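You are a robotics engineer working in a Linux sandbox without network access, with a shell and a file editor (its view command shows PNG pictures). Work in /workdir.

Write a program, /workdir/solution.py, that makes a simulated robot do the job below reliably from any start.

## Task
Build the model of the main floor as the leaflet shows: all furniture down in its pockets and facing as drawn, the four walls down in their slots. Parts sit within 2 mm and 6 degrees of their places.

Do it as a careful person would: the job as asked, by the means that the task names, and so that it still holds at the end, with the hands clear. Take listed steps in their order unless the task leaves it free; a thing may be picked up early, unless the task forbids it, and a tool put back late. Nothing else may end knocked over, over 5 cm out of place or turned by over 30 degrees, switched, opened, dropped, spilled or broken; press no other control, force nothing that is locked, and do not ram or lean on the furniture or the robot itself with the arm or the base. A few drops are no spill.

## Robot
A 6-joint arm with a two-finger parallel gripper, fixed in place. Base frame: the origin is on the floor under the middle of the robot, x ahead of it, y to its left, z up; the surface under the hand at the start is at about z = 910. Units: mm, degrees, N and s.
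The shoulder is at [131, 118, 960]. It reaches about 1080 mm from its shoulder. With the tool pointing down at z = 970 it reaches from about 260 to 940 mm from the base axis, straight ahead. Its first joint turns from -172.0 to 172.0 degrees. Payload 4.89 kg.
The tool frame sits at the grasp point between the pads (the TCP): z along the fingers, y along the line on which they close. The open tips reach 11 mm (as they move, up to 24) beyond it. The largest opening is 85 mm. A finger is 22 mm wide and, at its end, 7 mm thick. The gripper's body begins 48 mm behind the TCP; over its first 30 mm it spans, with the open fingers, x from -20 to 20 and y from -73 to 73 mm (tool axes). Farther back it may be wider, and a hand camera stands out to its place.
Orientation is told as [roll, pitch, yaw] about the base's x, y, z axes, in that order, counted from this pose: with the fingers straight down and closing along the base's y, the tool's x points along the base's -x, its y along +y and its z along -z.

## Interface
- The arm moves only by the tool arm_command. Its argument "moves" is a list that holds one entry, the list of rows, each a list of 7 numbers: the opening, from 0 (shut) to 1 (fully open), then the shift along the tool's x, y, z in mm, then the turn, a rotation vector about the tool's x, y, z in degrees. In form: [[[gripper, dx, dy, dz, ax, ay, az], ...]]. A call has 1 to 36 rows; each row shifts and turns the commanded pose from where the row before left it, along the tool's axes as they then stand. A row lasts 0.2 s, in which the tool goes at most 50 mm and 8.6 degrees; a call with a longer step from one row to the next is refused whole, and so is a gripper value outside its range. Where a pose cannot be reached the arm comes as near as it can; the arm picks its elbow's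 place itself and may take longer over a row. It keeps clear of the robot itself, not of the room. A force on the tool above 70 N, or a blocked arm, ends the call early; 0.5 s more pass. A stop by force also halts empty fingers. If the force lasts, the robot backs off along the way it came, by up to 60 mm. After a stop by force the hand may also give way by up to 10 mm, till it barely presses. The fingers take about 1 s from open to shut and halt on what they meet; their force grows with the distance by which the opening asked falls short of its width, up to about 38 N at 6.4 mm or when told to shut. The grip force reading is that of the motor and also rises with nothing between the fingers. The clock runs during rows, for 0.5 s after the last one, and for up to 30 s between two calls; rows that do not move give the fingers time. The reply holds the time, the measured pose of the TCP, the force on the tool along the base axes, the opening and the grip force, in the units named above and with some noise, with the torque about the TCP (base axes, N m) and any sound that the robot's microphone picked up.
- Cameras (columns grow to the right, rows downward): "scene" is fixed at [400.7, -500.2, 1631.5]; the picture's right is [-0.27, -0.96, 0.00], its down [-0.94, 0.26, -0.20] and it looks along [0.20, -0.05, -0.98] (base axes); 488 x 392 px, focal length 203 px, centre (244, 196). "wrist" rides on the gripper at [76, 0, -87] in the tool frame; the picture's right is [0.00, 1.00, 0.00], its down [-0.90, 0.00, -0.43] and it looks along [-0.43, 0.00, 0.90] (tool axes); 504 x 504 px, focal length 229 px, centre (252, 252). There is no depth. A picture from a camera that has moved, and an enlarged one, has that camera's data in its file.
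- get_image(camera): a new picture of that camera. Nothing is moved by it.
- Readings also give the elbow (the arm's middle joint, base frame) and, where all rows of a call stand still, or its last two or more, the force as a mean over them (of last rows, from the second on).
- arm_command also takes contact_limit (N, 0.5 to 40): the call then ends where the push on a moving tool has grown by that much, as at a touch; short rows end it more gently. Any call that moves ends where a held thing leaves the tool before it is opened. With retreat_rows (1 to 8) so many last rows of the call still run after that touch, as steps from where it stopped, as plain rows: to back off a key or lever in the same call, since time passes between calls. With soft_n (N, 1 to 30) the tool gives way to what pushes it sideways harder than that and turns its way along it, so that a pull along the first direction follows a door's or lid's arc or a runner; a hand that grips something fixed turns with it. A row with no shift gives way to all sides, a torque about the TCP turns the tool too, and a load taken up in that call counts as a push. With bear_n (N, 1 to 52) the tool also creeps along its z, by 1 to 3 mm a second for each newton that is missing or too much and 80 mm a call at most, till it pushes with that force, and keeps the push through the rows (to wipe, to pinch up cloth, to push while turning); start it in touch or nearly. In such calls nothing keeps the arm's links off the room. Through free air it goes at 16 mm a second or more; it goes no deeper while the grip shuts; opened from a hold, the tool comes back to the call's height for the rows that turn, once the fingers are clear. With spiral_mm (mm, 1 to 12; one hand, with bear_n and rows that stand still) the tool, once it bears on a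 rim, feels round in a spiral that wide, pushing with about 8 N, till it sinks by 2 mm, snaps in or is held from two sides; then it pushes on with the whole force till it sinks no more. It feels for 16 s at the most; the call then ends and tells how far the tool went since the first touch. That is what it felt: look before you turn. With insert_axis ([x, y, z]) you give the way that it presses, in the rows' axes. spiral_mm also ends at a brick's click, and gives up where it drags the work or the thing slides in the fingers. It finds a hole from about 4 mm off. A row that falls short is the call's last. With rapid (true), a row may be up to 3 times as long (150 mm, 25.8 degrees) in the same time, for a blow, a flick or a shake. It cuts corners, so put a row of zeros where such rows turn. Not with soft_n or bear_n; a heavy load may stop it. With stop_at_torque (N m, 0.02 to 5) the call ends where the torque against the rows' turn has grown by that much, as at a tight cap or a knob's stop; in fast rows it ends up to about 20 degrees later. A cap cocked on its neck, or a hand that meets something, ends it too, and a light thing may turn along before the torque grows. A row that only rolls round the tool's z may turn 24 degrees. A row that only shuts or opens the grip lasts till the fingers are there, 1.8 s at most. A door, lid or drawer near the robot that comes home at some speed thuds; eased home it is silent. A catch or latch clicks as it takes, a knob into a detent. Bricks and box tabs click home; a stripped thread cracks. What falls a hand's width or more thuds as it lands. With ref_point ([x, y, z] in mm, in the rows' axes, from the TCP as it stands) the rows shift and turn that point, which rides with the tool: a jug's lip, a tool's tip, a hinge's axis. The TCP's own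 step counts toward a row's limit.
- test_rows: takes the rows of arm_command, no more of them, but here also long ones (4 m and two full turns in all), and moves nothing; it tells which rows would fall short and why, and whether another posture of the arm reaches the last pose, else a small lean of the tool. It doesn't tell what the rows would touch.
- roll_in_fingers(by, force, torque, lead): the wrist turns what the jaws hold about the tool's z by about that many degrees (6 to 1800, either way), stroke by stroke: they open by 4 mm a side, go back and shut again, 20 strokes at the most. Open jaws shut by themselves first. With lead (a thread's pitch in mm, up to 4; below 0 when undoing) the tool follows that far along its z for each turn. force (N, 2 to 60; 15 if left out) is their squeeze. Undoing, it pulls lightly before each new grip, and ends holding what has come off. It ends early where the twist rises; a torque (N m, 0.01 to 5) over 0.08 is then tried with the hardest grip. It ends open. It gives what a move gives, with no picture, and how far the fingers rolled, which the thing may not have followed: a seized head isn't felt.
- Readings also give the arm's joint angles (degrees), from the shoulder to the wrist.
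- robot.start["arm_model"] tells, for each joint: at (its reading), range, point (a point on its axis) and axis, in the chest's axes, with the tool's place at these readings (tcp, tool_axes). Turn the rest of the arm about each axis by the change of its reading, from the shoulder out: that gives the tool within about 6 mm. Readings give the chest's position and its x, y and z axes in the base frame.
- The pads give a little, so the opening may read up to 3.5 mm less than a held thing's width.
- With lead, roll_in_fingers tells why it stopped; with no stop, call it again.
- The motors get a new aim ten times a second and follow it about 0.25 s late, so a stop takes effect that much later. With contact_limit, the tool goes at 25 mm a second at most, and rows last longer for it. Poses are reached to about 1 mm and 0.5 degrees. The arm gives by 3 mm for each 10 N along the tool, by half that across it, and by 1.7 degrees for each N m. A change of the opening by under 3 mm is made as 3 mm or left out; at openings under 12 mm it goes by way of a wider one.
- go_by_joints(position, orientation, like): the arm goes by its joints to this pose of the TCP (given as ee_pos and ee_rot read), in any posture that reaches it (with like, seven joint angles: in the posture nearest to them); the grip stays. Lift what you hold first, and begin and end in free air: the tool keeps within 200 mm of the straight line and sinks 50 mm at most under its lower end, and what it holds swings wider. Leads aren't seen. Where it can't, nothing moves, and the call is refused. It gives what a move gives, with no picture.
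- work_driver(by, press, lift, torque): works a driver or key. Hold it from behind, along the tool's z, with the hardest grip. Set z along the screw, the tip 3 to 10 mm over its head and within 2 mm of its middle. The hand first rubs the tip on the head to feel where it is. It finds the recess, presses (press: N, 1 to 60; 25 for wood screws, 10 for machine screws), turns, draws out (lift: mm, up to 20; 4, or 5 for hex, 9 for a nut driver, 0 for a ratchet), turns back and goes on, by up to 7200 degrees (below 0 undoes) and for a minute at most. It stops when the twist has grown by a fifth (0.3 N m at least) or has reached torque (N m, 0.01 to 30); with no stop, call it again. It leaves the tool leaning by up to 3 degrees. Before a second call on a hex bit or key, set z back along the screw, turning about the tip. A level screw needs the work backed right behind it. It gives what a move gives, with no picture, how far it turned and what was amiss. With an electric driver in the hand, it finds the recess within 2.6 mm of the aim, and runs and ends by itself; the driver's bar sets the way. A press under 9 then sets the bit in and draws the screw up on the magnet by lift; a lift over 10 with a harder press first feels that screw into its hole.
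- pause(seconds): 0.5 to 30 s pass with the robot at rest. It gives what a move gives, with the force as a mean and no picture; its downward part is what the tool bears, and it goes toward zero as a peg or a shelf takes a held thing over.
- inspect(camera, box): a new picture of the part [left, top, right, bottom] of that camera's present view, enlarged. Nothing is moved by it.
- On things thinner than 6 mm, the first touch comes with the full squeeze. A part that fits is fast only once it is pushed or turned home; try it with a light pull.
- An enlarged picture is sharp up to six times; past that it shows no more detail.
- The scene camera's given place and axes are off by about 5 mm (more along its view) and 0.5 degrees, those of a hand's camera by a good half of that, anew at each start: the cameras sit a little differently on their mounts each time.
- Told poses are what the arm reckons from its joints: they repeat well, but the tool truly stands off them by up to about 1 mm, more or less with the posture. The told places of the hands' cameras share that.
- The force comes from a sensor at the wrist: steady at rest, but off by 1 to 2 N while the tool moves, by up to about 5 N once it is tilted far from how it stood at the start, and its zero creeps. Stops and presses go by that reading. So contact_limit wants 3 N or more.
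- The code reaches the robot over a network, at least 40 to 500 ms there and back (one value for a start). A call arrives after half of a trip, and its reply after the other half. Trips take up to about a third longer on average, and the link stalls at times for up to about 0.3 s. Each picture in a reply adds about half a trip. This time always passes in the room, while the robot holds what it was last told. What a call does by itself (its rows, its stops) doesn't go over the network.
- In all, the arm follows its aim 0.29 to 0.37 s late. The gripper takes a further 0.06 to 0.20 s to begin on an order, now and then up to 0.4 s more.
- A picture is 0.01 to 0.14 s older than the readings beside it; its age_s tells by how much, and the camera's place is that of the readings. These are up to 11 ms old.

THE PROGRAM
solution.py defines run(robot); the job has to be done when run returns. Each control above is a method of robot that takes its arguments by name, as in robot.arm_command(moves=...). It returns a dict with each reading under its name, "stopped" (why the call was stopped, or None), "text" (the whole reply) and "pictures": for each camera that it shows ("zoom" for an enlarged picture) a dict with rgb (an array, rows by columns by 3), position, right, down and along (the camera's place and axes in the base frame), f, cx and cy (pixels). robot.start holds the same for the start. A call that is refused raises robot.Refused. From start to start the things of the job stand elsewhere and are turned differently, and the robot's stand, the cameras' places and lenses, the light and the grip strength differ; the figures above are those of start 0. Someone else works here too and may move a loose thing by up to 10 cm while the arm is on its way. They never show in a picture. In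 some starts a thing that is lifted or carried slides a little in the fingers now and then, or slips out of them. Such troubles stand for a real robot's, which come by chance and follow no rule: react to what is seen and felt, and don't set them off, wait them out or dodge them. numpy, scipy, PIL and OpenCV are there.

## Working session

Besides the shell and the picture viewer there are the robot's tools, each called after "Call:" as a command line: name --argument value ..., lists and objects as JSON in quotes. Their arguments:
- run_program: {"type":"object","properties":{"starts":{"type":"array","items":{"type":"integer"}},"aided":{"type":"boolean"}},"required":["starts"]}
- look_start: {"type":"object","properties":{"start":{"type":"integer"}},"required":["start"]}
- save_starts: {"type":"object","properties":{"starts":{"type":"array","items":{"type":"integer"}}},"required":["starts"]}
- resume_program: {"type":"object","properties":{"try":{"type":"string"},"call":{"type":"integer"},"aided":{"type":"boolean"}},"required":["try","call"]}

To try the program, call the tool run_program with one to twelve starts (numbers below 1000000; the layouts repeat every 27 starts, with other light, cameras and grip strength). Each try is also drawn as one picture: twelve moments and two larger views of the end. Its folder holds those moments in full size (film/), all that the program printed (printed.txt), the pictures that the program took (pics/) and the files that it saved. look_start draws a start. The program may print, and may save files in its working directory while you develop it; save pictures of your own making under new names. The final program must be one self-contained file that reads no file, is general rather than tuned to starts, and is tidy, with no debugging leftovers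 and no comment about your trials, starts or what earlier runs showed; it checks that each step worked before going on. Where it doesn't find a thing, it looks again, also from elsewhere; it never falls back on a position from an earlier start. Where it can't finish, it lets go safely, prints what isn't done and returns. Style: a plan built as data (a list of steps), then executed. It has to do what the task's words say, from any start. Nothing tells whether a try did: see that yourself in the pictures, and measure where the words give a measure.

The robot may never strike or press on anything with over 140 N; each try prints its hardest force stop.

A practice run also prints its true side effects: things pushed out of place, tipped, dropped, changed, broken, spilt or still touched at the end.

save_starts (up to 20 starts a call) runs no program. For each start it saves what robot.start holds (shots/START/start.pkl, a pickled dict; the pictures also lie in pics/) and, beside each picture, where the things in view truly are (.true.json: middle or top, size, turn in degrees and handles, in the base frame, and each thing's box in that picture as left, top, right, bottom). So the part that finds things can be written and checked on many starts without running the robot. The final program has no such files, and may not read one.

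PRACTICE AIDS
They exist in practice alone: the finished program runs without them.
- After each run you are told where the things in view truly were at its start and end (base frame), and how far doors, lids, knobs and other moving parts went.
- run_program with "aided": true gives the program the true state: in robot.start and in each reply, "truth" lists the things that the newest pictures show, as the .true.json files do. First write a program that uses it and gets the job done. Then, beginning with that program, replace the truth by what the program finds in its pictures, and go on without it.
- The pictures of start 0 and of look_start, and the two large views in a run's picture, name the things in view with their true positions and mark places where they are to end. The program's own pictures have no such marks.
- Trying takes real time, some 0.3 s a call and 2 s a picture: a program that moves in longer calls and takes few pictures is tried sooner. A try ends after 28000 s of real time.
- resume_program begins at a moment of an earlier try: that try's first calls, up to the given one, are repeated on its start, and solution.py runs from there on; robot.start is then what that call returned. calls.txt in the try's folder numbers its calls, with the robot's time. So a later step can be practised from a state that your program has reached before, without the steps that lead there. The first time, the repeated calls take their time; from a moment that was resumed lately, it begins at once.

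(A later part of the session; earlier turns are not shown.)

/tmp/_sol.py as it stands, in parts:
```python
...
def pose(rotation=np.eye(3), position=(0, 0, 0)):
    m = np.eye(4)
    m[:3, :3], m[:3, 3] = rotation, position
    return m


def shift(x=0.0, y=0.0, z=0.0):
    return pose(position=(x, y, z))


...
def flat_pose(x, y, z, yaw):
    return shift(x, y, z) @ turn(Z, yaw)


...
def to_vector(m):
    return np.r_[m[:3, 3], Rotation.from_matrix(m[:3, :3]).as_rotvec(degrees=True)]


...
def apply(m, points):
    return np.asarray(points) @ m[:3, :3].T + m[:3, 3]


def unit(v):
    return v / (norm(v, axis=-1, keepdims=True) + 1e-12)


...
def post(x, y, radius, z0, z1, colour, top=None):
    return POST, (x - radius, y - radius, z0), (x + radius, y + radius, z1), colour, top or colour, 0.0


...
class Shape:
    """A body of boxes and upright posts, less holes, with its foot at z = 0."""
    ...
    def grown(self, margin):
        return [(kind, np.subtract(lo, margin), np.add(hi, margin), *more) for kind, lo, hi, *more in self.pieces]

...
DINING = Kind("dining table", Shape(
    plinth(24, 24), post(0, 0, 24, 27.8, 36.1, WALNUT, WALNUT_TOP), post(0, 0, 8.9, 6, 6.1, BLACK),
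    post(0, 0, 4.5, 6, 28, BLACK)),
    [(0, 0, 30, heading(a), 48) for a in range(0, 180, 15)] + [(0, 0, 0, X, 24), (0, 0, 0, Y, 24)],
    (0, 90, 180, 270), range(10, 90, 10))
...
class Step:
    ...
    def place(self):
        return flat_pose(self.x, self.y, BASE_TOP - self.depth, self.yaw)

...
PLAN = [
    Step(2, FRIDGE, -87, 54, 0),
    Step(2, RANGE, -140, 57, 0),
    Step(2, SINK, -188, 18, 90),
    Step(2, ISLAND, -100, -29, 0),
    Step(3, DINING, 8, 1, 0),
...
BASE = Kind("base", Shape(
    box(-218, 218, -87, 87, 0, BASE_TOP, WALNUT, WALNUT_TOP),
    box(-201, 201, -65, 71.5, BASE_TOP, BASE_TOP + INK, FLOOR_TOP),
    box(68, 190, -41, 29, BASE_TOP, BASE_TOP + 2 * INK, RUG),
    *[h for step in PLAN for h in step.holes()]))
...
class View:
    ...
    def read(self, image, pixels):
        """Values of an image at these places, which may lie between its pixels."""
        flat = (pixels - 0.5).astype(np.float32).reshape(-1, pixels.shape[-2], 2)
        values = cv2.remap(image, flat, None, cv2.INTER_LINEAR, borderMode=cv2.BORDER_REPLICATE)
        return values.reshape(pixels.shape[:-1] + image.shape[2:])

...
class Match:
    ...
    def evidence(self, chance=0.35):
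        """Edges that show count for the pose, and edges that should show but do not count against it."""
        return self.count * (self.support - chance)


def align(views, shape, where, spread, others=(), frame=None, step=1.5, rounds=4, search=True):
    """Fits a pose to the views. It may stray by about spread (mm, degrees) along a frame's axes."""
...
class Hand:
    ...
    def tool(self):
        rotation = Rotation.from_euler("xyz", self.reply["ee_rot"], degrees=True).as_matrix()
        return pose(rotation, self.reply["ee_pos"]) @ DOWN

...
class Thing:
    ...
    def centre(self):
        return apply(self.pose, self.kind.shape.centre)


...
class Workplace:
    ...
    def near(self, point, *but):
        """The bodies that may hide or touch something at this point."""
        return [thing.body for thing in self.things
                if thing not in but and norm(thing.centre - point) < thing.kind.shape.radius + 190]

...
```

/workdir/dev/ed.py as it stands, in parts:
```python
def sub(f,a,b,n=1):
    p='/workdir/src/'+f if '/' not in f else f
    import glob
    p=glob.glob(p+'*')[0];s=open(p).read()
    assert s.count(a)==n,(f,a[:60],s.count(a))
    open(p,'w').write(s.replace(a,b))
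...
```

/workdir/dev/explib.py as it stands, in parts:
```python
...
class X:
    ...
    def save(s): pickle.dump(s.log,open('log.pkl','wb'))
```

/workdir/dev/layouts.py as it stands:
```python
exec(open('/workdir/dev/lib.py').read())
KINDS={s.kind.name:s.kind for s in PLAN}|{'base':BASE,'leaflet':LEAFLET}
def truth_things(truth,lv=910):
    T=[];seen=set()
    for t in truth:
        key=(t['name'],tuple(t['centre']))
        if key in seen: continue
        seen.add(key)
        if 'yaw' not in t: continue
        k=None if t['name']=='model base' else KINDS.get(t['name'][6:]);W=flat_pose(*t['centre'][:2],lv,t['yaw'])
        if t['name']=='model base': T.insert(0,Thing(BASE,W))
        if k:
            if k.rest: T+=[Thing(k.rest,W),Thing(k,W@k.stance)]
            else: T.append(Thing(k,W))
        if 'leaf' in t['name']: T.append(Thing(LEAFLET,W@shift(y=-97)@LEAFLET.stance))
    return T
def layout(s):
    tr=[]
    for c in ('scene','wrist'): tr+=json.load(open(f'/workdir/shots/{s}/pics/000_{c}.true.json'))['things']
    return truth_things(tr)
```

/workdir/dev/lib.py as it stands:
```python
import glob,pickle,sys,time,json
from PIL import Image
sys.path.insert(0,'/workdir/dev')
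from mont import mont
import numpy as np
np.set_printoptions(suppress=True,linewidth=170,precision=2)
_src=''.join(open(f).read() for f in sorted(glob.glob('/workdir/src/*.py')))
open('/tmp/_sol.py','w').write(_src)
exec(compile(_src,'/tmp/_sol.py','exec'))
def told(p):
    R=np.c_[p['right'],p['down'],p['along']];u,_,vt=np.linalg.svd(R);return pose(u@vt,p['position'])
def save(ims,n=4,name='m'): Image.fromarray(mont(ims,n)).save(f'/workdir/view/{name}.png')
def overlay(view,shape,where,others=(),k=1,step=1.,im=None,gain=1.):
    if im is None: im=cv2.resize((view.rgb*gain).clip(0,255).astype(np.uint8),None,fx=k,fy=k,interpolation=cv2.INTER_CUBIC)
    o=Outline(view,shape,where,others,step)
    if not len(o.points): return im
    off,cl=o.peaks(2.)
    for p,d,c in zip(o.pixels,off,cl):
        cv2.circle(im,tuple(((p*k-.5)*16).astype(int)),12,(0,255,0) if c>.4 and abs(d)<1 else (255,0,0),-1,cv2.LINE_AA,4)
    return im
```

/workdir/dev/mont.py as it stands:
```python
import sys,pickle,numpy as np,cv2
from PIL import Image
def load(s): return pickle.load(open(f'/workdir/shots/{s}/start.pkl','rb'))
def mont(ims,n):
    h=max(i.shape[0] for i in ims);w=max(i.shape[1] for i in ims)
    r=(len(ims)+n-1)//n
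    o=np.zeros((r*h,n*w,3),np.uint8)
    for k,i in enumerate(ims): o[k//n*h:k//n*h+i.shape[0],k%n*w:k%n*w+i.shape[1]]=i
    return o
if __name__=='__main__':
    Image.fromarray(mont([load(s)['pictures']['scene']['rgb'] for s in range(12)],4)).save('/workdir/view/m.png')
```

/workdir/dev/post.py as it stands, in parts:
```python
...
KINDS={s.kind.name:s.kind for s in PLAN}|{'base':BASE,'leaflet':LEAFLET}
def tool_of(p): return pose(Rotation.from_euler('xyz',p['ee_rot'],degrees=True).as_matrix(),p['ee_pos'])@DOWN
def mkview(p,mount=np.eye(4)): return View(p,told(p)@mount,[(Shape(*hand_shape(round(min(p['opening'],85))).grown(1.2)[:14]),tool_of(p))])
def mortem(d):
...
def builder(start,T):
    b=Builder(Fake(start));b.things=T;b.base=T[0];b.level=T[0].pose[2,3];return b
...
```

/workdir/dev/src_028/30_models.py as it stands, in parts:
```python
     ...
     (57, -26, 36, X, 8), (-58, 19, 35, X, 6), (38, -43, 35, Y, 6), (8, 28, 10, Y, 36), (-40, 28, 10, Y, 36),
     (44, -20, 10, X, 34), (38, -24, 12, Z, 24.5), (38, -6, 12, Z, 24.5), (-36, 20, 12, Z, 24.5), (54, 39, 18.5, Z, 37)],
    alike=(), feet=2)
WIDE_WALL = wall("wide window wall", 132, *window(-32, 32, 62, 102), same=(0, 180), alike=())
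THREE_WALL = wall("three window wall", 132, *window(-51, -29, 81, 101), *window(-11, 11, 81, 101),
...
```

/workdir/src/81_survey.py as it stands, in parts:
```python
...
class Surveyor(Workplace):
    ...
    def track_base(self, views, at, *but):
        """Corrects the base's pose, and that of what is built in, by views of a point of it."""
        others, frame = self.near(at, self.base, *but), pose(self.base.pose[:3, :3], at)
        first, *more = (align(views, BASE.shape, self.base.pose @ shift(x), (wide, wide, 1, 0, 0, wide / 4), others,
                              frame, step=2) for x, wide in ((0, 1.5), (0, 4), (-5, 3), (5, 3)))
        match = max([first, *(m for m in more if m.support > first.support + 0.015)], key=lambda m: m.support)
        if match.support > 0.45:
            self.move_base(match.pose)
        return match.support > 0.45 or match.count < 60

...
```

```bash
cd /workdir && cat /tmp/g2.py; echo ------; cat dev/x2.py; echo -----; cat dev/post.py; echo ----; cat dev/main.py; cat dev/ed.py
```

```text
exec(open('/workdir/dev/post.py').read())
d='030_start1';log,start,mount,T=mortem(d);b=builder(start,T);K=KINDS['chair']
B=T[0].pose;b.things=[t for t in T if t.kind in (BASE,DINING) or t.kind.name in ('fridge','range','sink counter','island')];T0=list(b.things)
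ims=[]
for i in (88,90):
  for y0 in (0,-6.3):
    v=mkview(log[i],mount);at=np.array([661,-52,925.]);fr=pose(B[:3,:3],at);tool=tool_of(log[i]);v.screens.append((Shape(*K.shape.grown(1)),flat_pose(*tool[:2,3],tool[2,3]-38.5,-1)))
    S=shift(y=y0);oth=[(s,S@w) for s,w in b.near(at,T[0])]
    for x,wide in ((0,1.5),(0,4),(-5,3),(5,3)):
        m=align([v],BASE.shape,S@B@shift(x),(wide,wide,1,0,0,wide/4),oth,fr,step=2);print(i,y0,x,wide,to_vector(shift(*-at)@m.pose@inv(B)@shift(*at)),round(m.support,3),round(m.count))
    if i==88: ims.append(overlay(v,BASE.shape,S@B,oth))
save(ims,2)
------
exec(open('/workdir/dev/post.py').read());exec(open('/workdir/dev/layouts.py').read().split('\n',1)[1])
import re,os
E=collections.defaultdict(list)
for d in sorted(p.split('/')[-2] for p in glob.glob('/workdir/runs/0[23]*/full.txt')):
    if d<'027': continue
    T=layout(int(d.split('start')[1])%27)
    for p,ok,s,n,name,x,y,z,yaw,up in re.findall(r'p(\d+) \d+s\] examine (1) ([\d.]+)/(\d+) ([a-z ]+) \[\s*(\S+)\s+(\S+)\s+(\S+)\] yaw (\S+) up (\S+)',open(f'/workdir/runs/{d}/full.txt').read()):
        for t in T:
            if t.kind.name==name and norm(t.centre[:2]-(float(x),float(y)))<4:
                e=(float(yaw)-bearing(t.pose[:,0])+45)%90-45;E[name].append((round(e),d,p))
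for k,v in E.items(): print(k,collections.Counter(e for e,_,_ in v).most_common(),[x for x in v if abs(x[0])>1][:8])
-----
# post-mortem helpers: load(run dir) -> log, Builder with the final things
exec(open('/workdir/dev/lib.py').read())
exec(open("/workdir/dev/_states.py").read())
KINDS={s.kind.name:s.kind for s in PLAN}|{'base':BASE,'leaflet':LEAFLET}
def tool_of(p): return pose(Rotation.from_euler('xyz',p['ee_rot'],degrees=True).as_matrix(),p['ee_pos'])@DOWN
def mkview(p,mount=np.eye(4)): return View(p,told(p)@mount,[(Shape(*hand_shape(round(min(p['opening'],85))).grown(1.2)[:14]),tool_of(p))])
def mortem(d):
    log,truth,start,mount,things=pickle.load(open(sorted(glob.glob(f'/workdir/runs/{d}*/log.pkl'),key=len)[0],'rb'))[:5]
    for p in log: p['rgb']=cv2.imdecode(p['rgb'],1)
    T=[];mr=next((np.array(w)[:2,3] for S in STATES if d.endswith(S["name"][3:]) for n,w,i in S["things"] if n=="mirror wall"),np.zeros(2))
    for n,w in things:
        if n=='wall rest': T.append(Thing(last.kind.rest or (MIRROR_WALL if norm(w[:2,3]-mr)<30 else WIDE_WALL).rest,w));last=T[-1]
        else: T.append(Thing(KINDS[n],w));last=T[-1]
    return log,start,mount,T

class Fake:
    def __init__(s,start): s.start=dict(pictures=start,ee_pos=[500,0,1200],ee_rot=[0,0,0],opening=85)
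def builder(start,T):
    b=Builder(Fake(start));b.things=T;b.base=T[0];b.level=T[0].pose[2,3];return b
def calls_of(d): return pickle.load(open(sorted(glob.glob(f'/workdir/runs/{d}*/log.pkl'),key=len)[0],'rb'))[5]
----
import time,traceback
_run=run
def run(robot):
    robot=Spy(robot);t0=time.time()
    import builtins,re
    full=open('full.txt','w')
    def pr(*a,**k):
        line=' '.join(map(str,a));full.write(line+'\n');full.flush()
        if not re.search(r'examine 1|plan lean(?!.*STAGE)|search missing \[\]|in hand|taps ok|rim ok',line): builtins.print(line[:170])
    globals()['print']=pr
    def tap(cls,name,fmt):
        f=getattr(cls,name)
        def g(self,*a,**k):
            n,p=robot.n,len(robot.log)
            r=f(self,*a,**k);s=fmt(self,r,*a,**k)
            if s: print(f'[{n} p{p} {time.time()-t0:.0f}s] {name}',s,flush=True)
            return r
        setattr(cls,name,g)
    def V(m): return ' '.join('%.1f'%x for x in to_vector(m))
    def P(t): return '%s %s yaw %.0f up %.2f'%(t.kind.name,t.centre.round(),bearing(t.pose[:,0]),t.pose[2,2])
    st={}
    def idf(s,r,views,thing,spread,others,fine):
        if fine==25: st['id']='%.2f/%d'%(r.support,r.count)
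    tap(Surveyor,'identify',idf)
    tap(Surveyor,'survey',lambda s,r:f'edge {np.array(s.edge)} level {s.level:.1f} n={len(s.things)} missing {[k.name for k in s.missing()]}')
    tap(Surveyor,'search',lambda s,r,*a:f'missing {[k.name for k in s.missing()]}')
    def ex(s,r,t):
        o=[V(inv(p)@t.pose) for x in PLAN if x.kind is t.kind for p in s.places(x) if gap(p,t.pose)[0]<15 and gap(p,t.pose)[1]<44]
        return f"{t.measured*1} {st['id']} "+(t.kind.name+' off '+o[0] if o else P(t))
    tap(Surveyor,'examine',ex)
    tap(Builder,'plan',lambda s,r,t,x:'BLOCKED '+P(t) if r is None else 'lean %.0f w%d tw%d cost %.1f+%.1f+%.1f %s'%(np.degrees(np.arccos(-r[0].tool[2,2])),r[0].grasp.width,r[0].site.twist,r[0].grasp.cost,r[0].cost,r[1].cost,'' if s.seat_of(t.kind,r[1].site.where) is s.base else 'STAGE'))
    f0=Builder.look_at_load
    f5=Builder.level_on_rim
    def lor(s,a):
        g=s.grasp;f5(s,a);d=(s.grasp.tool-g.tool)[2,3];print(f'   [{robot.n}] rim%s %.1f'%(' ok' if abs(d)<2.5 else '',d))
    Builder.level_on_rim=lor
    tap(Builder,'straighten',lambda s,r,t,*a:t.kind.name)
    def lal(s,**k):
        g=s.grasp;f0(s,**k);d=inv(g.pinch)@inv(s.grasp.tool)@g.tool@g.pinch
        if max(gap(d,np.eye(4)))>2: print(f'   [{robot.n} p{len(robot.log)-1}] in hand',V(d))
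    Builder.look_at_load=lal
    tap(Hand,'feel_in',lambda s,r:(s.reply['stopped'] or 'timeout')[:40])
    f3=Builder.tap_in
    def ti(s,place,depth):
        n=robot.n;r=f3(s,place,depth);z=(place@s.grasp.tool)[2,3]
        hs=[float(round(c[2]['ee_pos'][2]-z,1)) for c in robot.calls[n:]]
        print(f'   [{n}] taps'+(' ok' if len(hs)<3 else ''),hs,r);return r
    Builder.tap_in=ti
    f1=Hand.follow
    def fol(s,tools,**k):
        r=f1(s,tools,**k)
        if r and 'as much as was asked' not in r: print(f'   [{robot.n}] STOP',r[:150],np.array(s.reply['contact_force']))
        return r
    Hand.follow=fol
    B=[];i0=Builder.__init__
    def init(s,r): i0(s,r);B.append(s)
    Builder.__init__=init
    tap(Builder,'review',lambda s,r:' '.join(t.kind.name for t in s.things if not t.step and t.known and s.over_base(t.centre)))
    tap(Builder,'stand_in',lambda s,*a:'ok')
    tap(Builder,'slide',lambda s,r,t:f'{r} '+P(t))
    if 'inject' in globals(): inject(robot)
    try: _run(robot)
    except Exception: builtins.print(traceback.format_exc()[-900:])
    b=B[0]
    import resource;print('peak MB',resource.getrusage(0).ru_maxrss//1024)
    pickle.dump((robot.log,list(robot.truth.values()),robot.start['pictures'],b.hand.mount,[(t.kind.name,t.pose) for t in b.things],robot.calls),open('log.pkl','wb'))
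def sub(f,a,b,n=1):
    p='/workdir/src/'+f if '/' not in f else f
    import glob
    p=glob.glob(p+'*')[0];s=open(p).read()
    assert s.count(a)==n,(f,a[:60],s.count(a))
    open(p,'w').write(s.replace(a,b))
def between(f,a,z,b):
    import glob
    p=glob.glob('/workdir/src/'+f+'*')[0];s=open(p).read()
    assert s.count(a)==1,(f,a,s.count(a));i=s.index(a);j=s.index(z,i) if z else len(s)
    open(p,'w').write(s[:i]+b+s[j:])
```

```bash
cd /workdir && export OMP_NUM_THREADS=1 && python3 /tmp/g2.py; cat dev/lib.py | head -40; ls runs | tail -30; cat dev/x1.py
```

```text
88 0 0 1.5 [ 0.14  0.12  0.21  0.    0.   -0.04] 0.904 167
88 0 0 4 [ 0.14  0.12  0.21  0.    0.   -0.04] 0.903 167
88 0 -5 3 [ 0.23  4.99  0.24  0.    0.   -0.04] 0.771 184
88 0 5 3 [ 0.05 -5.62  0.22  0.    0.   -0.04] 0.825 170
88 -6.3 0 1.5 [ 0.05 -6.19  0.22  0.    0.   -0.04] 0.873 140
88 -6.3 0 4 [ 0.05 -6.1   0.22  0.    0.   -0.04] 0.874 140
88 -6.3 -5 3 [ 0.14  0.11  0.21  0.    0.   -0.04] 0.879 154
88 -6.3 5 3 [ -0.03 -11.3    0.23   0.     0.    -0.05] 0.807 152
90 0 0 1.5 [ 0.28 -0.04  0.23  0.    0.   -0.02] 0.865 213
90 0 0 4 [ 0.28 -0.03  0.23  0.    0.   -0.02] 0.865 213
90 0 -5 3 [ 0.28 -0.02  0.23  0.    0.   -0.02] 0.865 213
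90 0 5 3 [ 0.2  -5.04  0.23  0.    0.   -0.03] 0.805 210
90 -6.3 0 1.5 [ 0.18 -6.36  0.22  0.    0.   -0.03] 0.841 169
90 -6.3 0 4 [ 0.18 -6.42  0.22  0.    0.   -0.04] 0.846 166
90 -6.3 -5 3 [ 0.29  0.04  0.26  0.    0.   -0.04] 0.874 182
90 -6.3 5 3 [  0.11 -10.48   0.22   0.     0.    -0.04] 0.781 181
import glob,pickle,sys,time,json
from PIL import Image
sys.path.insert(0,'/workdir/dev')
from mont import mont
import numpy as np
np.set_printoptions(suppress=True,linewidth=170,precision=2)
_src=''.join(open(f).read() for f in sorted(glob.glob('/workdir/src/*.py')))
open('/tmp/_sol.py','w').write(_src)
exec(compile(_src,'/tmp/_sol.py','exec'))
def told(p):
    R=np.c_[p['right'],p['down'],p['along']];u,_,vt=np.linalg.svd(R);return pose(u@vt,p['position'])
def save(ims,n=4,name='m'): Image.fromarray(mont(ims,n)).save(f'/workdir/view/{name}.png')
def overlay(view,shape,where,others=(),k=1,step=1.,im=None,gain=1.):
    if im is None: im=cv2.resize((view.rgb*gain).clip(0,255).astype(np.uint8),None,fx=k,fy=k,interpolation=cv2.INTER_CUBIC)
    o=Outline(view,shape,where,others,step)
    if not len(o.points): return im
    off,cl=o.peaks(2.)
    for p,d,c in zip(o.pixels,off,cl):
        cv2.circle(im,tuple(((p*k-.5)*16).astype(int)),12,(0,255,0) if c>.4 and abs(d)<1 else (255,0,0),-1,cv2.LINE_AA,4)
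    return im
027_start55
027_start56
027_start58
027_start61
027_start62
027_start64
027_start65
027_start68
027_start73
027_start75
027_start76
027_start78
028_start56
028_start62
028_start64
028_start65
028_start68
028_start73
029_start0
029_start12
029_start3
029_start5
029_start6
029_start9
030_start1
030_start10
030_start14
030_start19
030_start3
030_start7
exec(open('/workdir/dev/post.py').read())
import re
for d in sorted(p.split('/')[-2] for p in glob.glob('/workdir/runs/0[23]*/log.pkl'))[int(sys.argv[1])::2]:
    if d<'027': continue
    L=re.findall(r'p(\d+) \d+s\] examine (\d) ([\d.]+)/(\d+) ([a-z ]+) \[\s*(\S+)\s+(\S+)\s+(\S+)\] yaw (\S+) up (\S+)',open(f'/workdir/runs/{d}/full.txt').read())
    L=[l for l in L if float(l[2])<.6 and float(l[9])>.98]
    if not L: continue
    log,start,mount,T=mortem(d);lv=T[0].pose[2,3]
    for p,ok,s,n,name,x,y,z,yaw,up in L:
        K=KINDS[name];p=int(p);R=turn(Z,float(yaw));W=shift(*(np.array([float(x),float(y),float(z)])-apply(R,K.shape.centre)))@R
        views=[mkview(q,mount) for q in log[p:p+2]];others=[(K.rest.shape,W@inv(K.stance))] if K.rest else []
        if views[1].f<0: continue
        st=K.shape.radius/25;m=align(views,K.shape,W,(2,2,2,1.5,1.5,3),others,W,st)
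        each=[align([v],K.shape,m.pose,(.5,.5,.5,.3,.3,.3),others,m.pose,st) for v in views]
        print(d,p,name,ok,s,'joint %.2f'%m.support,'each',[(round(float(e.support),2),int(e.count)) for e in each],flush=True)
```

```bash
cd /workdir && cat src/60_arm.py src/70_hand.py; cat dev/spy.py
```

```text
# ------------------------------------------------- the arm and what it may hit

SHOULDER = np.array([60.0, 0.0, 960.0])
UPPER_ARM, FOREARM, SIDE, WRIST, HAND = 425.0, 392.2, 134.0, 100.0, 242.0
JOINT_RANGE = np.array([(-107, -28, 9, -55, 22, -172), (110, 108, 155, 215, 158, 172)])
JOINT_SWEEP = np.array([11.0, 11.0, 7.0, 4.5, 4.0, 1.6])    # mm that a degree sweeps, roughly
DOWN = pose(np.diag([-1.0, 1.0, -1.0]))
LENS = shift(76, 0, -87.5)
WIDEST = 85.2


def about_axis(degrees, radius, z):
    return (SHOULDER + radius * heading(degrees)) * (1, 1, 0) + z * Z


def joints_for(tools):
    """Joint angles (elbow up) for tool poses; NaN where one is out of reach."""
    x, z = tools[..., :3, 0], tools[..., :3, 2]
    wrist = tools[..., :3, 3] - HAND * z - SHOULDER
    with np.errstate(invalid="ignore"):
        q1 = np.arctan2(wrist[..., 1], wrist[..., 0]) - np.arcsin(SIDE / norm(wrist[..., :2], axis=-1))
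        out = np.stack([np.cos(q1), np.sin(q1), 0 * q1], -1)
        pitch = np.arctan2(-(z * out).sum(-1), -z[..., 2])
        link = np.cos(pitch)[..., None] * out - np.sin(pitch)[..., None] * Z
        r, h = ((wrist - WRIST * link) * out).sum(-1), (wrist - WRIST * link)[..., 2]
        q3 = np.arccos((r * r + h * h - UPPER_ARM ** 2 - FOREARM ** 2) / (2 * UPPER_ARM * FOREARM))
        q2 = np.arctan2(r, h) - np.arctan2(FOREARM * np.sin(q3), UPPER_ARM + FOREARM * np.cos(q3))
        q5 = np.arccos((z * np.cross(Z, out)).sum(-1))
        q6 = np.arctan2((np.cross(x, link) * z).sum(-1), -(link * x).sum(-1))
    return np.degrees(np.stack([q1, q2, q3, q2 + q3 - pitch, q5, q6], -1))


def within_range(joints):
    """Whether the joints allow these angles, and the elbow keeps off the robot's body behind the shoulder."""
    q1, q2, q3 = joints.T[:3]
    off_body = (q2 > np.interp(q1, (-95, -82, 30, 60), (-8, -28, -28, -11))) & ((q1 > -84) | (q2 + q3 > 72))
    return off_body & ((joints >= JOINT_RANGE[0]) & (joints <= JOINT_RANGE[1])).all(-1)


def arm_at(joints):
    """For rows of joint angles: the tool's poses, and balls (x, y, z, radius) that cover the links."""
    q1, q2, q3, q4, q5, q6 = np.radians(np.atleast_2d(joints)).T[..., None]
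    out, side, pitch = np.cos(q1) * X + np.sin(q1) * Y, np.cos(q1) * Y - np.sin(q1) * X, q2 + q3 - q4
    elbow = SHOULDER + UPPER_ARM * (np.sin(q2) * out + np.cos(q2) * Z)
    cuff = elbow + FOREARM * (np.sin(q2 + q3) * out + np.cos(q2 + q3) * Z)
    link = np.cos(pitch) * out - np.sin(pitch) * Z
    wrist = cuff + SIDE * side + WRIST * link
    z = np.cos(q5) * side - np.sin(q5) * (np.sin(pitch) * out + np.cos(pitch) * Z)
    x = -np.cos(q6) * link - np.sin(q6) * np.cross(z, link)
    tools = np.tile(np.eye(4), (len(z), 1, 1))
    tools[:, :3] = np.stack([x, np.cross(z, x), z, wrist + HAND * z], -1)
    links = [(SHOULDER + 110 * side, SHOULDER + 162 * side, 60, 2),
             (SHOULDER + 138 * side, elbow + 138 * side, 60, 11), (elbow + 27 * side, elbow + 147 * side, 68, 4),
             (elbow + 7 * side, cuff + 7 * side, 55, 16), (cuff - 13 * side, cuff + SIDE * side, 55, 6),
             (cuff + SIDE * side, wrist + 10 * link, 52, 5), (wrist - 20 * z, wrist + 110 * z, 46, 6)]
    balls = [np.c_[a + t * (b - a), np.full(len(z), radius)]
             for a, b, radius, count in links for t in np.linspace(0, 1, count)]
    return tools, np.stack(balls, 1)


def tip_reach(opening):
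    """How far the finger tips reach beyond the TCP."""
    return np.sqrt(57.5 ** 2 - (opening / 2 - 5.7) ** 2) - 33


@functools.cache
def hand_shape(opening):
    """The gripper in the tool's frame. The first four pieces are the pads and their backs."""
    y, tip = opening / 2, tip_reach(opening)
    knuckle, low = 55 + 7 * opening / WIDEST, -63 - 24 * (opening / WIDEST) ** 2
    finger = [(11, y, y + 7, tip - 37.5, tip), (8, y + 7, y + 13.5, tip - 37.5, tip - 7),
              (14, y + 1, y + 31, tip - 56, tip - 37.5), (19.5, y + 1.5, y + 14, tip - 56, tip - 39),
              (14, y + 20, (y + 25 + knuckle) / 2 + 7, min(low, tip - 66), tip - 47),
              (14, 30, knuckle + 7, -92, min(low + 8, tip - 66)), (19.5, 0, y + 8, -80, min(tip - 56, -46))]
    pieces = [box(-half, half, *sorted((s * y0, s * y1)), z0, z1, BLACK)
              for half, y0, y1, z0, z1 in finger for s in (-1, 1)]
    return Shape(*pieces, box(-30, 30, -44, 44, -100, -68, BLACK), post(0, 0, 39, -145, -78, BLACK),
                 box(-54, -30, -20, 20, -126, -80, BLACK), box(30, 70, -12, 12, -132, -104, BLACK),
                 box(64, 100, -18, 18, -120, -86, BLACK))


@functools.cache
def balls_of(shape, margin=0.0, first=0):
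    """Balls (x, y, z, radius) that fill a shape's solid pieces, from this one on."""
    balls = []
    for kind, lo, hi in list(zip(shape.kind, shape.lo, shape.hi))[first:]:
        radius = min((hi - lo).min() / 2, 12.0)
        if kind == HOLE or radius < 0.8:
            continue
        step = max(1.7 * radius, 6.0)
        middles = lattice(*[np.linspace(a + radius, b - radius, int(np.ceil((b - a - 2 * radius) / step)) + 1)
                            for a, b in zip(lo, hi)])
        if kind == POST:
            axis, room = (lo + hi)[:2] / 2, (hi[0] - lo[0]) / 2 - radius
            away = middles[:, :2] - axis
            middles[:, :2] = axis + unit(away) * np.minimum(norm(away, axis=1), room)[:, None]
        else:
            balls += [[*corner, margin] for corner in lattice(*zip(lo, hi))]
        balls += [[*middle, radius + margin] for middle in middles]
    return np.array(balls)


def carried(tools, balls):
    """Balls that ride on each of these poses."""
    middles = balls[:, :3] @ tools[:, :3, :3].transpose(0, 2, 1) + tools[:, None, :3, 3]
    return np.dstack([middles, np.broadcast_to(balls[:, 3], middles.shape[:2])])


def room_for(balls, bodies, enough=40.0):
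    """For each set of balls, its least distance from the bodies, if that is less than enough."""
    least = np.full(len(balls), enough)
    owner, flat = np.repeat(np.arange(len(balls)), balls.shape[1]), balls.reshape(-1, 4)
    lowest, highest = flat[:, :3] - flat[:, 3:] - enough, flat[:, :3] + flat[:, 3:] + enough
    for shape, where in bodies:
        corners = apply(where, shape.corners)
        near = np.flatnonzero(lowest[:, 2] < corners[:, 2].max())
        near = near[((lowest[near] < corners.max(0)) & (highest[near] > corners.min(0))).all(1)]
        if len(near):
            distance = shape.distance(apply(inv(where), flat[near, :3])) - flat[near, 3]
            np.minimum.at(least, owner[near], distance)
    return least


@dataclass
class Space:
    """The bodies (shape, pose) among which the arm moves, with this opening and load (shape, pose in the tool)."""
    bodies: list
    opening: float
    load: tuple = None

    def room(self, joints):
        """For rows of joint angles: the clearance, below zero for a clash, and the hand's lowest height."""
        joints = np.atleast_2d(joints)
        allowed = within_range(joints)
        tools, links = arm_at(np.nan_to_num(joints))
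        hand = carried(tools, balls_of(hand_shape(round(self.opening)), 1.0))
        if self.load:
            hand = np.hstack([hand, carried(tools @ self.load[1], balls_of(self.load[0]))])
        room = np.minimum(room_for(np.hstack([links[:, 2:], hand]), self.bodies),
                          4 * room_for(links[:, :2], self.bodies))
        own = norm(hand[:, ::5, None, :3] - links[:, None, 4:31:2, :3], axis=3) - links[:, None, 4:31:2, 3]
        allowed &= own.min((1, 2)) > 25
        return np.where(allowed, room, -99.0), (hand[..., 2] - hand[..., 3]).min(1)

    def room_along(self, *tools):
        """The least clearance on straight lines through these tool poses."""
        joints = joints_for(np.array(straight(tools, 9.0)))
        if not within_range(joints).all() or abs(np.diff(joints, axis=0)).max(initial=0) > 20:
            return -99.0
        return self.room(joints)[0].min()

    def route(self, start, goal, cruise):
        """Joint angles along a free way, above the cruise height where it can be; None if there is none."""
        ends = np.array([start, goal])
        tools = arm_at(ends)[0]
        inward = unit((SHOULDER - tools[:, :3, 3]) * (1, 1, 0))
        nodes = [start, goal]
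        for tool, way in zip(tools, inward):
            for rise in (40, 90, 160, 260):
                lifted = joints_for(np.array([shift(*(rise * Z + back * way)) @ tool for back in range(0, 300, 20)]))
                nodes += list(lifted[within_range(lifted)][:1])
        nodes += [(q1, q2, 80, 80 + q2, 90, q6) for q1, *_, q6 in (*ends, ends.mean(0)) for q2 in (0, 18)]
        nodes += list((ends[np.arange(40) % 2] + HALTON[:40] * (8, 9, 16, 20, 16, 25) - (0, 7, 0, 0, 0, 0)))
        nodes = np.array(nodes)
        room = self.room(nodes)[0]
        keep = (room > 4) | (np.arange(len(nodes)) < 2)
        nodes, room = nodes[keep], room[keep]
        cost = norm((nodes[:, None] - nodes) * JOINT_SWEEP, axis=2) + 30
        legs = {}
        for _ in range(150):
            total, before = csgraph.dijkstra(cost, indices=1, return_predecessors=True)
            if total[0] > 1e6:
                return None
            way = [0]
            while way[-1] != 1:
                way.append(before[way[-1]])
            unchecked = [leg for leg in zip(way, way[1:]) if leg not in legs]
            if not unchecked:
                return np.vstack([legs[leg] for leg in zip(way, way[1:])])
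            for a, b in unchecked:
                joints = np.linspace(nodes[a], nodes[b], int(cost[a, b] / 10))
                clear, lowest = self.room(joints)
                run = norm(np.diff(arm_at(joints)[0][:, :2, 3], axis=0), axis=1)
                cost[a, b] += 3 * run @ (lowest[1:] < cruise) + 2 * np.maximum(20 - clear, 0).sum()
                cost[a, b] = cost[b, a] = 1e7 if clear.min() < min(4, room[a], room[b]) - 0.5 else cost[a, b]
                legs[a, b], legs[b, a] = joints, joints[::-1]
        return None

    def low_route(self, start, goal):
        """Joint angles along a free way that keeps a load as low as it can; None if there is none."""
        ends = arm_at([start, goal])[0]
        distance, angle = gap(*ends)
        tools = arm_at(np.linspace(start, goal, int(max(distance / 30, angle / 10)) + 3))[0]
        tools[:, :3, 3] = np.linspace(*ends[:, :3, 3], len(tools))
        aside = heading(bearing((ends[1] - ends[0])[:, 3]) + 90)

        def joints_at(nodes):
            """A node is a step of the way, a lane (6 is the middle one) and a storey."""
            poses = np.array([blend(tools[int(i)], tools[int(np.ceil(i))], i % 1) for i in nodes[:, 0]])
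            poses[:, :3, 3] += np.outer(nodes[:, 1] - 6, 35 * aside) + np.outer(nodes[:, 2], 22 * Z)
            return joints_for(poses)

        size, first, last = (len(tools), 13, 9), (0, 6, 0), (len(tools) - 1, 6, 0)
        nodes = lattice(*map(np.arange, size))
        room = np.hstack([self.room(joints_at(part))[0] for part in np.array_split(nodes, len(tools))]).reshape(size)
        toll = np.where(room > min(8, room[first], room[last]) - 0.1, 1, np.inf)
        toll *= 1 + np.arange(9) + np.maximum(20 - room, 0) / 2
        way = cheapest_way(toll, first, last)
        if way is None:
            return None
        fine = np.vstack([*(np.linspace(a, b, 5, endpoint=False) for a, b in zip(way, way[1:])), last])
        for width in (9, 5, 1):
            padded = np.pad(fine, ((width // 2, width // 2), (0, 0)), "edge")
            joints = joints_at(ndimage.uniform_filter1d(padded, width, axis=0).clip(0, np.subtract(size, 1)))
            if self.room(joints)[0].min() > min(7, room[first], room[last]) - 1:
                return joints
        return None


def cheapest_way(toll, first, goal):
    """The cells of a grid of tolls that lead from the first to the goal (an index or mask); None if none do."""
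    steps, inner = lattice(*[(-1, 0, 1)] * toll.ndim), (slice(1, -1),) * toll.ndim
    to_go = np.full(toll.shape, np.inf)
    to_go[goal] = 0
    while True:
        padded = np.pad(to_go, 1, constant_values=np.inf)
        options = np.array([np.roll(padded, -step, range(toll.ndim))[inner] + toll * (norm(step) + 0.01)
                            for step in steps])
        if (options >= to_go).all():
            break
        to_go = np.minimum(to_go, options.min(0))
    way = [first]
    while 0 < to_go[way[-1]] < np.inf:
        way.append(tuple(way[-1] + steps[options[(slice(None), *way[-1])].argmin()]))
    return None if np.isinf(to_go[first]) else np.array(way)


def straight(tools, step):
    """Poses on straight lines through these, at most step mm and 0.17 step degrees apart."""
    poses = [tools[0]]
    for a, b in zip(tools, tools[1:]):
        distance, angle = gap(a, b)
        count = max(int(np.ceil(max(distance, angle / 0.17) / step)), 1)
        poses += [blend(a, b, (i + 1) / count) for i in range(count)]
    return poses


# ------------------------------------------------------ driving the robot

class Trouble(Exception):
    """Something did not go as it should."""


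def camera_of(picture):
    u, _, v = np.linalg.svd(np.c_[picture["right"], picture["down"], picture["along"]])
    return pose(u @ v, picture["position"])


class Hand:
    """The robot, moved by poses in the base frame."""

    def __init__(self, robot):
        self.robot, self.reply = robot, robot.start
        self.aim, self.asked = self.tool, WIDEST    # the commanded pose, as well as it is known, and opening
        self.lens = inv(self.tool) @ camera_of(robot.start["pictures"]["wrist"])
        self.focal = robot.start["pictures"]["wrist"]["f"]
        self.mount = np.eye(4)      # the camera's true pose, seen from its told pose

    @property
    def tool(self):
        rotation = Rotation.from_euler("xyz", self.reply["ee_rot"], degrees=True).as_matrix()
        return pose(rotation, self.reply["ee_pos"]) @ DOWN

    @property
    def joints(self):
        return joints_for(self.tool)

    @property
    def opening(self):
        return float(np.clip(self.reply["opening"], 0, WIDEST))

    def send(self, rows, **options):
        grip = float(np.clip(self.asked / WIDEST, 0, 1))
        try:
            self.reply = self.robot.arm_command(moves=[[[grip, *map(float, row)] for row in rows]], **options)
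        except self.robot.Refused as refusal:
            raise Trouble(f"a move was refused: {refusal}") from None
        return self.reply["stopped"]

    def follow(self, tools, **options):
        """Goes through these poses, a row for each, and comes to rest. Returns why it stopped, if it did."""
        aims = [self.aim, *tools, tools[-1], tools[-1]]
        rows = [to_vector(inv(a) @ b) for a, b in zip(aims, aims[1:])]
        for first in range(0, len(rows), 36):
            stopped = self.send(rows[first:first + 36], **options)
            if stopped or gap(self.tool, aims[min(first + 36, len(rows))])[0] > 15:
                self.aim = self.tool
                return stopped or "the arm fell short"
        self.aim = blend(tools[-1], self.tool, min(0.5 + gap(aims[0], tools[-1])[0] / 200, 1))
        return None

    def line(self, *tools, step=12.0, **options):
        return self.follow(straight([self.aim, *tools], step)[1:], **options)

    def travel(self, joints, space):
        """Follows a route, the more slowly the less room it has."""
        tools, pace = arm_at(joints)[0], np.clip(1.2 * space.room(joints)[0], 14, 46)
        rows = [self.aim]
        for tool, following, step in zip(tools, tools[1:], ndimage.minimum_filter1d(pace, 7)):
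            distance, angle = gap(rows[-1], following)
            if max(distance, angle / 0.17) > step:
                rows.append(tool)
        return self.follow(straight([*rows, tools[-1]], 47)[1:])

    def feel_in(self):
        """Feels round in a spiral, pushing lightly downward, till the load sinks into its hole."""
        self.send([np.zeros(6)] * 3, bear_n=9, spiral_mm=3, insert_axis=(-self.tool[2, :3]).tolist())
        self.aim = self.tool

    def grip(self, opening):
        self.asked = opening
        self.send([np.zeros(6)])
        return self.opening

    def picture(self, target, radius):
        """A view from the hand's camera, enlarged to so many mm around the target."""
        x, y, depth = apply(inv(self.tool @ self.lens @ self.mount), target)
        half = float(np.clip(self.focal * radius * norm((x, y, depth)) / depth ** 2, 42, 251))
        u, v = np.clip(252 + self.focal * np.array([x, y]) / depth, half, 504 - half).tolist()
        picture = self.robot.inspect(camera="wrist", box=[u - half, v - half, u + half, v + half])["pictures"]["zoom"]
        fingers = Shape(*hand_shape(round(self.opening)).grown(1.2)[:14])
        return View(picture, camera_of(picture) @ self.mount, [(fingers, self.tool)])
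import pickle
class Spy:
    def __init__(s,r): s.r=r;s.start=r.start;s.Refused=r.Refused;s.log=[];s.last=r.start;s.truth={};s.n=0;s.calls=[];s.hook=None;s.note(r.start)
    def note(s,rep):
        s.last_truth=rep.get('truth') or []
        for t in rep.get('truth') or []: s.truth[(t['name'],tuple(t['centre']))]={k:v for k,v in t.items() if k!='box'}
    def __getattr__(s,n):
        def call(**kw):
            if n=='arm_command' and s.hook: return s.hook(kw)
            rep=getattr(s.r,n)(**kw);s.note(rep);s.n+=1
            if 'ee_pos' in rep: s.last=rep
            s.calls.append((n,kw,{k:v for k,v in rep.items() if k not in('pictures','truth')}))
            for p in rep.get('pictures',{}).values():
                s.log.append(dict(p,rgb=cv2.imencode('.jpg',p['rgb'],[1,97])[1],ee_pos=s.last['ee_pos'],ee_rot=s.last['ee_rot'],opening=s.last['opening'],call=s.n,truth=[t for t in s.last_truth if 'wall' in t['name']]))
            return rep
        return call
np.set_printoptions(suppress=True,linewidth=170,precision=2)
KINDS={s.kind.name:s.kind for s in PLAN}
def truth_things(truth,lv=910):
    T=[]
    for t in truth:
        if 'yaw' not in t: continue
        k=KINDS.get(t['name'][6:]);W=flat_pose(*t['centre'][:2],lv,t['yaw'])
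        if t['name']=='model base': T.insert(0,Thing(BASE,W))
        if k:
            if k.rest: T+=[Thing(k.rest,W),Thing(k,W@k.stance)]
            else: T.append(Thing(k,W))
        if 'leaf' in t['name']: T.append(Thing(LEAFLET,W@shift(y=-97)@LEAFLET.stance))
    return T
```

```bash
cd /workdir && grep -n "" runs/030_start1/full.txt | sed -n 14,45p | cut -c1-170; python3 - <<'E'
exec(open('/workdir/dev/post.py').read())
log,start,mount,T=mortem('030_start1')
for i in range(78,96): p=log[i];print(i,p['call'],np.round(p['ee_pos'],1),np.round(p['ee_rot']),round(p['opening']),round(p['f']))
E
```

```text
14:[118 p51 374s] examine 1 0.82/506 sink counter off -0.4 -0.1 0.3 0.1 0.1 0.0
15:[120 p52 382s] examine 1 0.76/572 island [814. 343. 932.] yaw 84 up 1.00
16:[124 p54 384s] plan lean 0 w72 tw0 cost 0.0+1.1+0.7 
17:   [137] taps ok [0.7, 0.6] True
18:[142 p60 439s] examine 1 0.52/633 island off -0.2 0.3 1.1 -0.0 -0.2 -0.1
19:[150 p64 463s] examine 1 0.62/310 dining table [679. 331. 929.] yaw 149 up 1.00
20:[154 p66 466s] plan lean 0 w48 tw0 cost 0.0+0.5+0.5 
21:   [165] taps ok [4.4, -0.6] True
22:[170 p72 519s] examine 1 0.67/268 dining table off -0.1 0.4 0.3 0.7 -0.5 4.8
23:[172 p73 526s] examine 1 0.69/420 chair [914.  24. 931.] yaw 82 up 1.00
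24:[176 p75 529s] plan lean 0 w20 tw0 cost 5.0+1.0+1.0 
25:   [184 p76] in hand 1.1 -0.2 -3.1 0.0 -0.7 0.2
26:   [188] taps ok [0.8, 0.6] True
27:[193 p81 596s] examine 1 0.70/377 chair off -0.2 -0.0 0.7 -0.4 -0.3 -0.5
28:[195 p82 603s] examine 1 0.74/474 chair [ 642. -466.  932.] yaw 71 up 1.00
29:[199 p84 603s] plan lean 1 w20 tw0 cost 0.0+0.5+0.8 
30:[216 p89 689s] feel_in timeout
31:   [210] taps [5.9, 5.8, 5.8, 5.8, 5.8, 5.8, 5.8] False
32:[227 p91 750s] feel_in timeout
33:   [221] taps [6.7, 6.7, 6.6, 6.5, 6.6, 6.6, 6.4] False
34:[238 p93 811s] feel_in timeout
35:   [232] taps [6.2, 6.2, 6.0, 6.0, 5.9, 5.9, 6.2] False
36:chair: it did not go in
37:   [242 p93] in hand 1.1 -0.2 -1.8 0.0 -0.7 -0.0
38:[250 p96 850s] examine 1 0.63/490 chair [479. 342. 932.] yaw 120 up 1.00
39:[252 p97 851s] plan lean 1 w20 tw0 cost 0.0+0.5+0.8 
40:   [263 p100] in hand 1.4 -0.4 -2.3 0.1 -0.9 -0.0
41:   [264] taps ok [1.9, 1.9] True
42:[269 p103 910s] examine 1 0.72/387 chair off -0.7 -1.1 -1.0 0.1 0.0 0.2
43:[277 p107 932s] examine 1 0.62/426 chair [ 779. -580.  931.] yaw 147 up 1.00
44:[281 p109 935s] plan lean 20 w20 tw0 cost 0.8+0.5+0.5 STAGE
45:[293 p112 957s] examine 1 0.62/473 chair [ 599. -536.  932.] yaw 119 up 1.00
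78 187 [699.9 -92.4 980.7] [  0.   0. 179.] 20 998
79 188 [699.9 -92.4 980.7] [  0.   0. 179.] 20 411
80 193 [ 700.6  -91.2 1003.6] [  0.   0. 179.] 38 831
81 195 [ 705.  -137.9 1064.6] [  -4.  -19. -171.] 38 947
82 197 [ 658.5 -456.2 1054.3] [  3. -27. 180.] 38 987
83 199 [ 631.2 -542.6 1042.2] [ -10.    4. -118.] 38 907
84 201 [ 641.6 -466.1  990.5] [ -0.   1. -19.] 38 1156
85 206 [706.7 -51.2 990.1] [  0.   0. -91.] 20 944
86 207 [706.7 -51.2 990.1] [  0.   0. -91.] 20 421
87 209 [661.  -51.1 973.8] [  0.   1. -91.] 20 943
88 210 [661.  -51.1 973.8] [  0.   1. -91.] 20 396
89 220 [660.9 -57.2 971.8] [  0.   1. -91.] 20 948
90 221 [660.9 -57.2 971.8] [  0.   1. -91.] 20 392
91 231 [660.8 -57.5 971.5] [  0.   0. -91.] 20 942
92 232 [660.8 -57.5 971.5] [  0.   0. -91.] 20 390
93 242 [663.7 -58.  977.3] [  0.   0. -91.] 20 946
94 245 [478.6 340.5 968.4] [ 0.  1. 30.] 20 930
95 250 [481.9 342.7 992.2] [-0.  2. 30.] 38 832
```

```bash
cd /workdir && cat > /tmp/g3.py <<'E'
exec(open('/workdir/dev/post.py').read())
d='030_start1';log,start,mount,T=mortem(d);b=builder(start,T);K=KINDS['chair']
B=T[0].pose;b.things=[t for t in T if t.kind in (BASE,DINING) or t.kind.name in ('fridge','range','sink counter','island') or t.kind is K and norm(t.centre[:2]-(700,-92))<8];T0=list(b.things)
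for i in (86,88,90,92):
  for y0 in (0,-6.3):
    v=mkview(log[i],mount);at=apply(B,PLAN[6].place[:3,3]);fr=pose(B[:3,:3],at);tool=tool_of(log[i]);v.screens.append((Shape(*K.shape.grown(1)),flat_pose(*tool[:2,3],tool[2,3]-38.5,-1)))
    S=shift(y=y0);oth=[(s,S@w) for s,w in b.near(at,T[0])];out=[]
    for x,wide in ((0,1.5),(0,4),(-5,3),(5,3)):
        m=align([v],BASE.shape,S@B@shift(x),(wide,wide,1,0,0,wide/4),oth,fr,step=2);out.append('%5.1f %.3f/%d e%.0f'%(to_vector(shift(*-at)@m.pose@inv(B)@shift(*at))[1],m.support,m.count,m.evidence(.45)))
    print(i,y0,' | '.join(out))
E
OMP_NUM_THREADS=1 python3 /tmp/g3.py
```

```text
86 0   0.3 0.842/335 e131 |   0.3 0.845/334 e132 |   0.3 0.847/334 e133 |   0.3 0.844/334 e132
86 -6.3  -6.4 0.551/302 e31 |   0.3 0.800/327 e115 |   0.3 0.801/328 e115 | -13.5 0.552/277 e28
88 0   0.1 0.907/166 e76 |   0.1 0.907/166 e76 |   5.0 0.778/182 e60 |  -5.6 0.825/170 e64
88 -6.3  -6.2 0.873/140 e59 |  -6.1 0.874/140 e59 |   0.1 0.880/154 e66 | -11.3 0.807/152 e54
90 0  -0.0 0.880/206 e89 |  -0.0 0.883/206 e90 |  -0.0 0.882/206 e89 |  -5.0 0.805/209 e74
90 -6.3  -6.4 0.841/168 e66 |  -6.4 0.847/166 e66 |   0.0 0.879/179 e77 | -10.5 0.799/169 e59
92 0   0.3 0.824/221 e83 |   0.3 0.819/222 e82 |   0.3 0.820/222 e82 |  -5.2 0.805/209 e74
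92 -6.3  -6.2 0.839/171 e67 |  -6.2 0.841/171 e67 |   0.3 0.839/198 e77 | -11.3 0.795/169 e58
```

```bash
cd /workdir && python3 - <<'E'
exec(open('dev/ed.py').read())
sub('81_',"""        match = max([first, *(m for m in more if m.support > first.support + 0.015)], key=lambda m: m.support)
""","""        match = max([first, *more], key=lambda match: match.evidence(0.45) + 3 * (match is first))
""")
sub('30_',"""     (44, -20, 10, X, 34), (38, -24, 12, Z, 24.5), (38, -6, 12, Z, 24.5), (-36, 20, 12, Z, 24.5), (54, 39, 18.5, Z, 37)],
""","""     (44, -20, 10, X, 34), (38, -24, 12, Z, 24.5), (38, -6, 12, Z, 24.5), (-36, 20, 12, Z, 24.5),
     (54, 39, 18.5, Z, 37)],
""")
E
cat > /tmp/g4.py <<'E'
exec(open('/workdir/dev/post.py').read());exec(open('/workdir/dev/layouts.py').read().split('\n',1)[1])
ims=[]
for d,p in (('027_start61',64),('028_start73',80),('030_start1',64),('030_start19',73)):
    log,start,mount,T=mortem(d);t=[t for t in layout(int(d.split('start')[1])%27) if t.kind is DINING][0]
    views=[mkview(q,mount) for q in log[p:p+2]]
    W=t.pose.copy();W[2,3]=T[0].pose[2,3]
    m=align(views,DINING.shape,W,(2,2,2,.3,.3,.01),[],W,1.2)
    print(d,[np.degrees(np.arccos(-(unit(t.centre-v.eye))[2])).round() for v in views])
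    for v in views: ims.append(overlay(v,DINING.shape,m.pose,step=2))
save(ims,4)
E
OMP_NUM_THREADS=1 python3 /tmp/g4.py
```

```text
027_start61 [np.float64(42.0), np.float64(10.0)]
028_start73 [np.float64(38.0), np.float64(11.0)]
030_start1 [np.float64(40.0), np.float64(10.0)]
030_start19 [np.float64(37.0), np.float64(11.0)]
```

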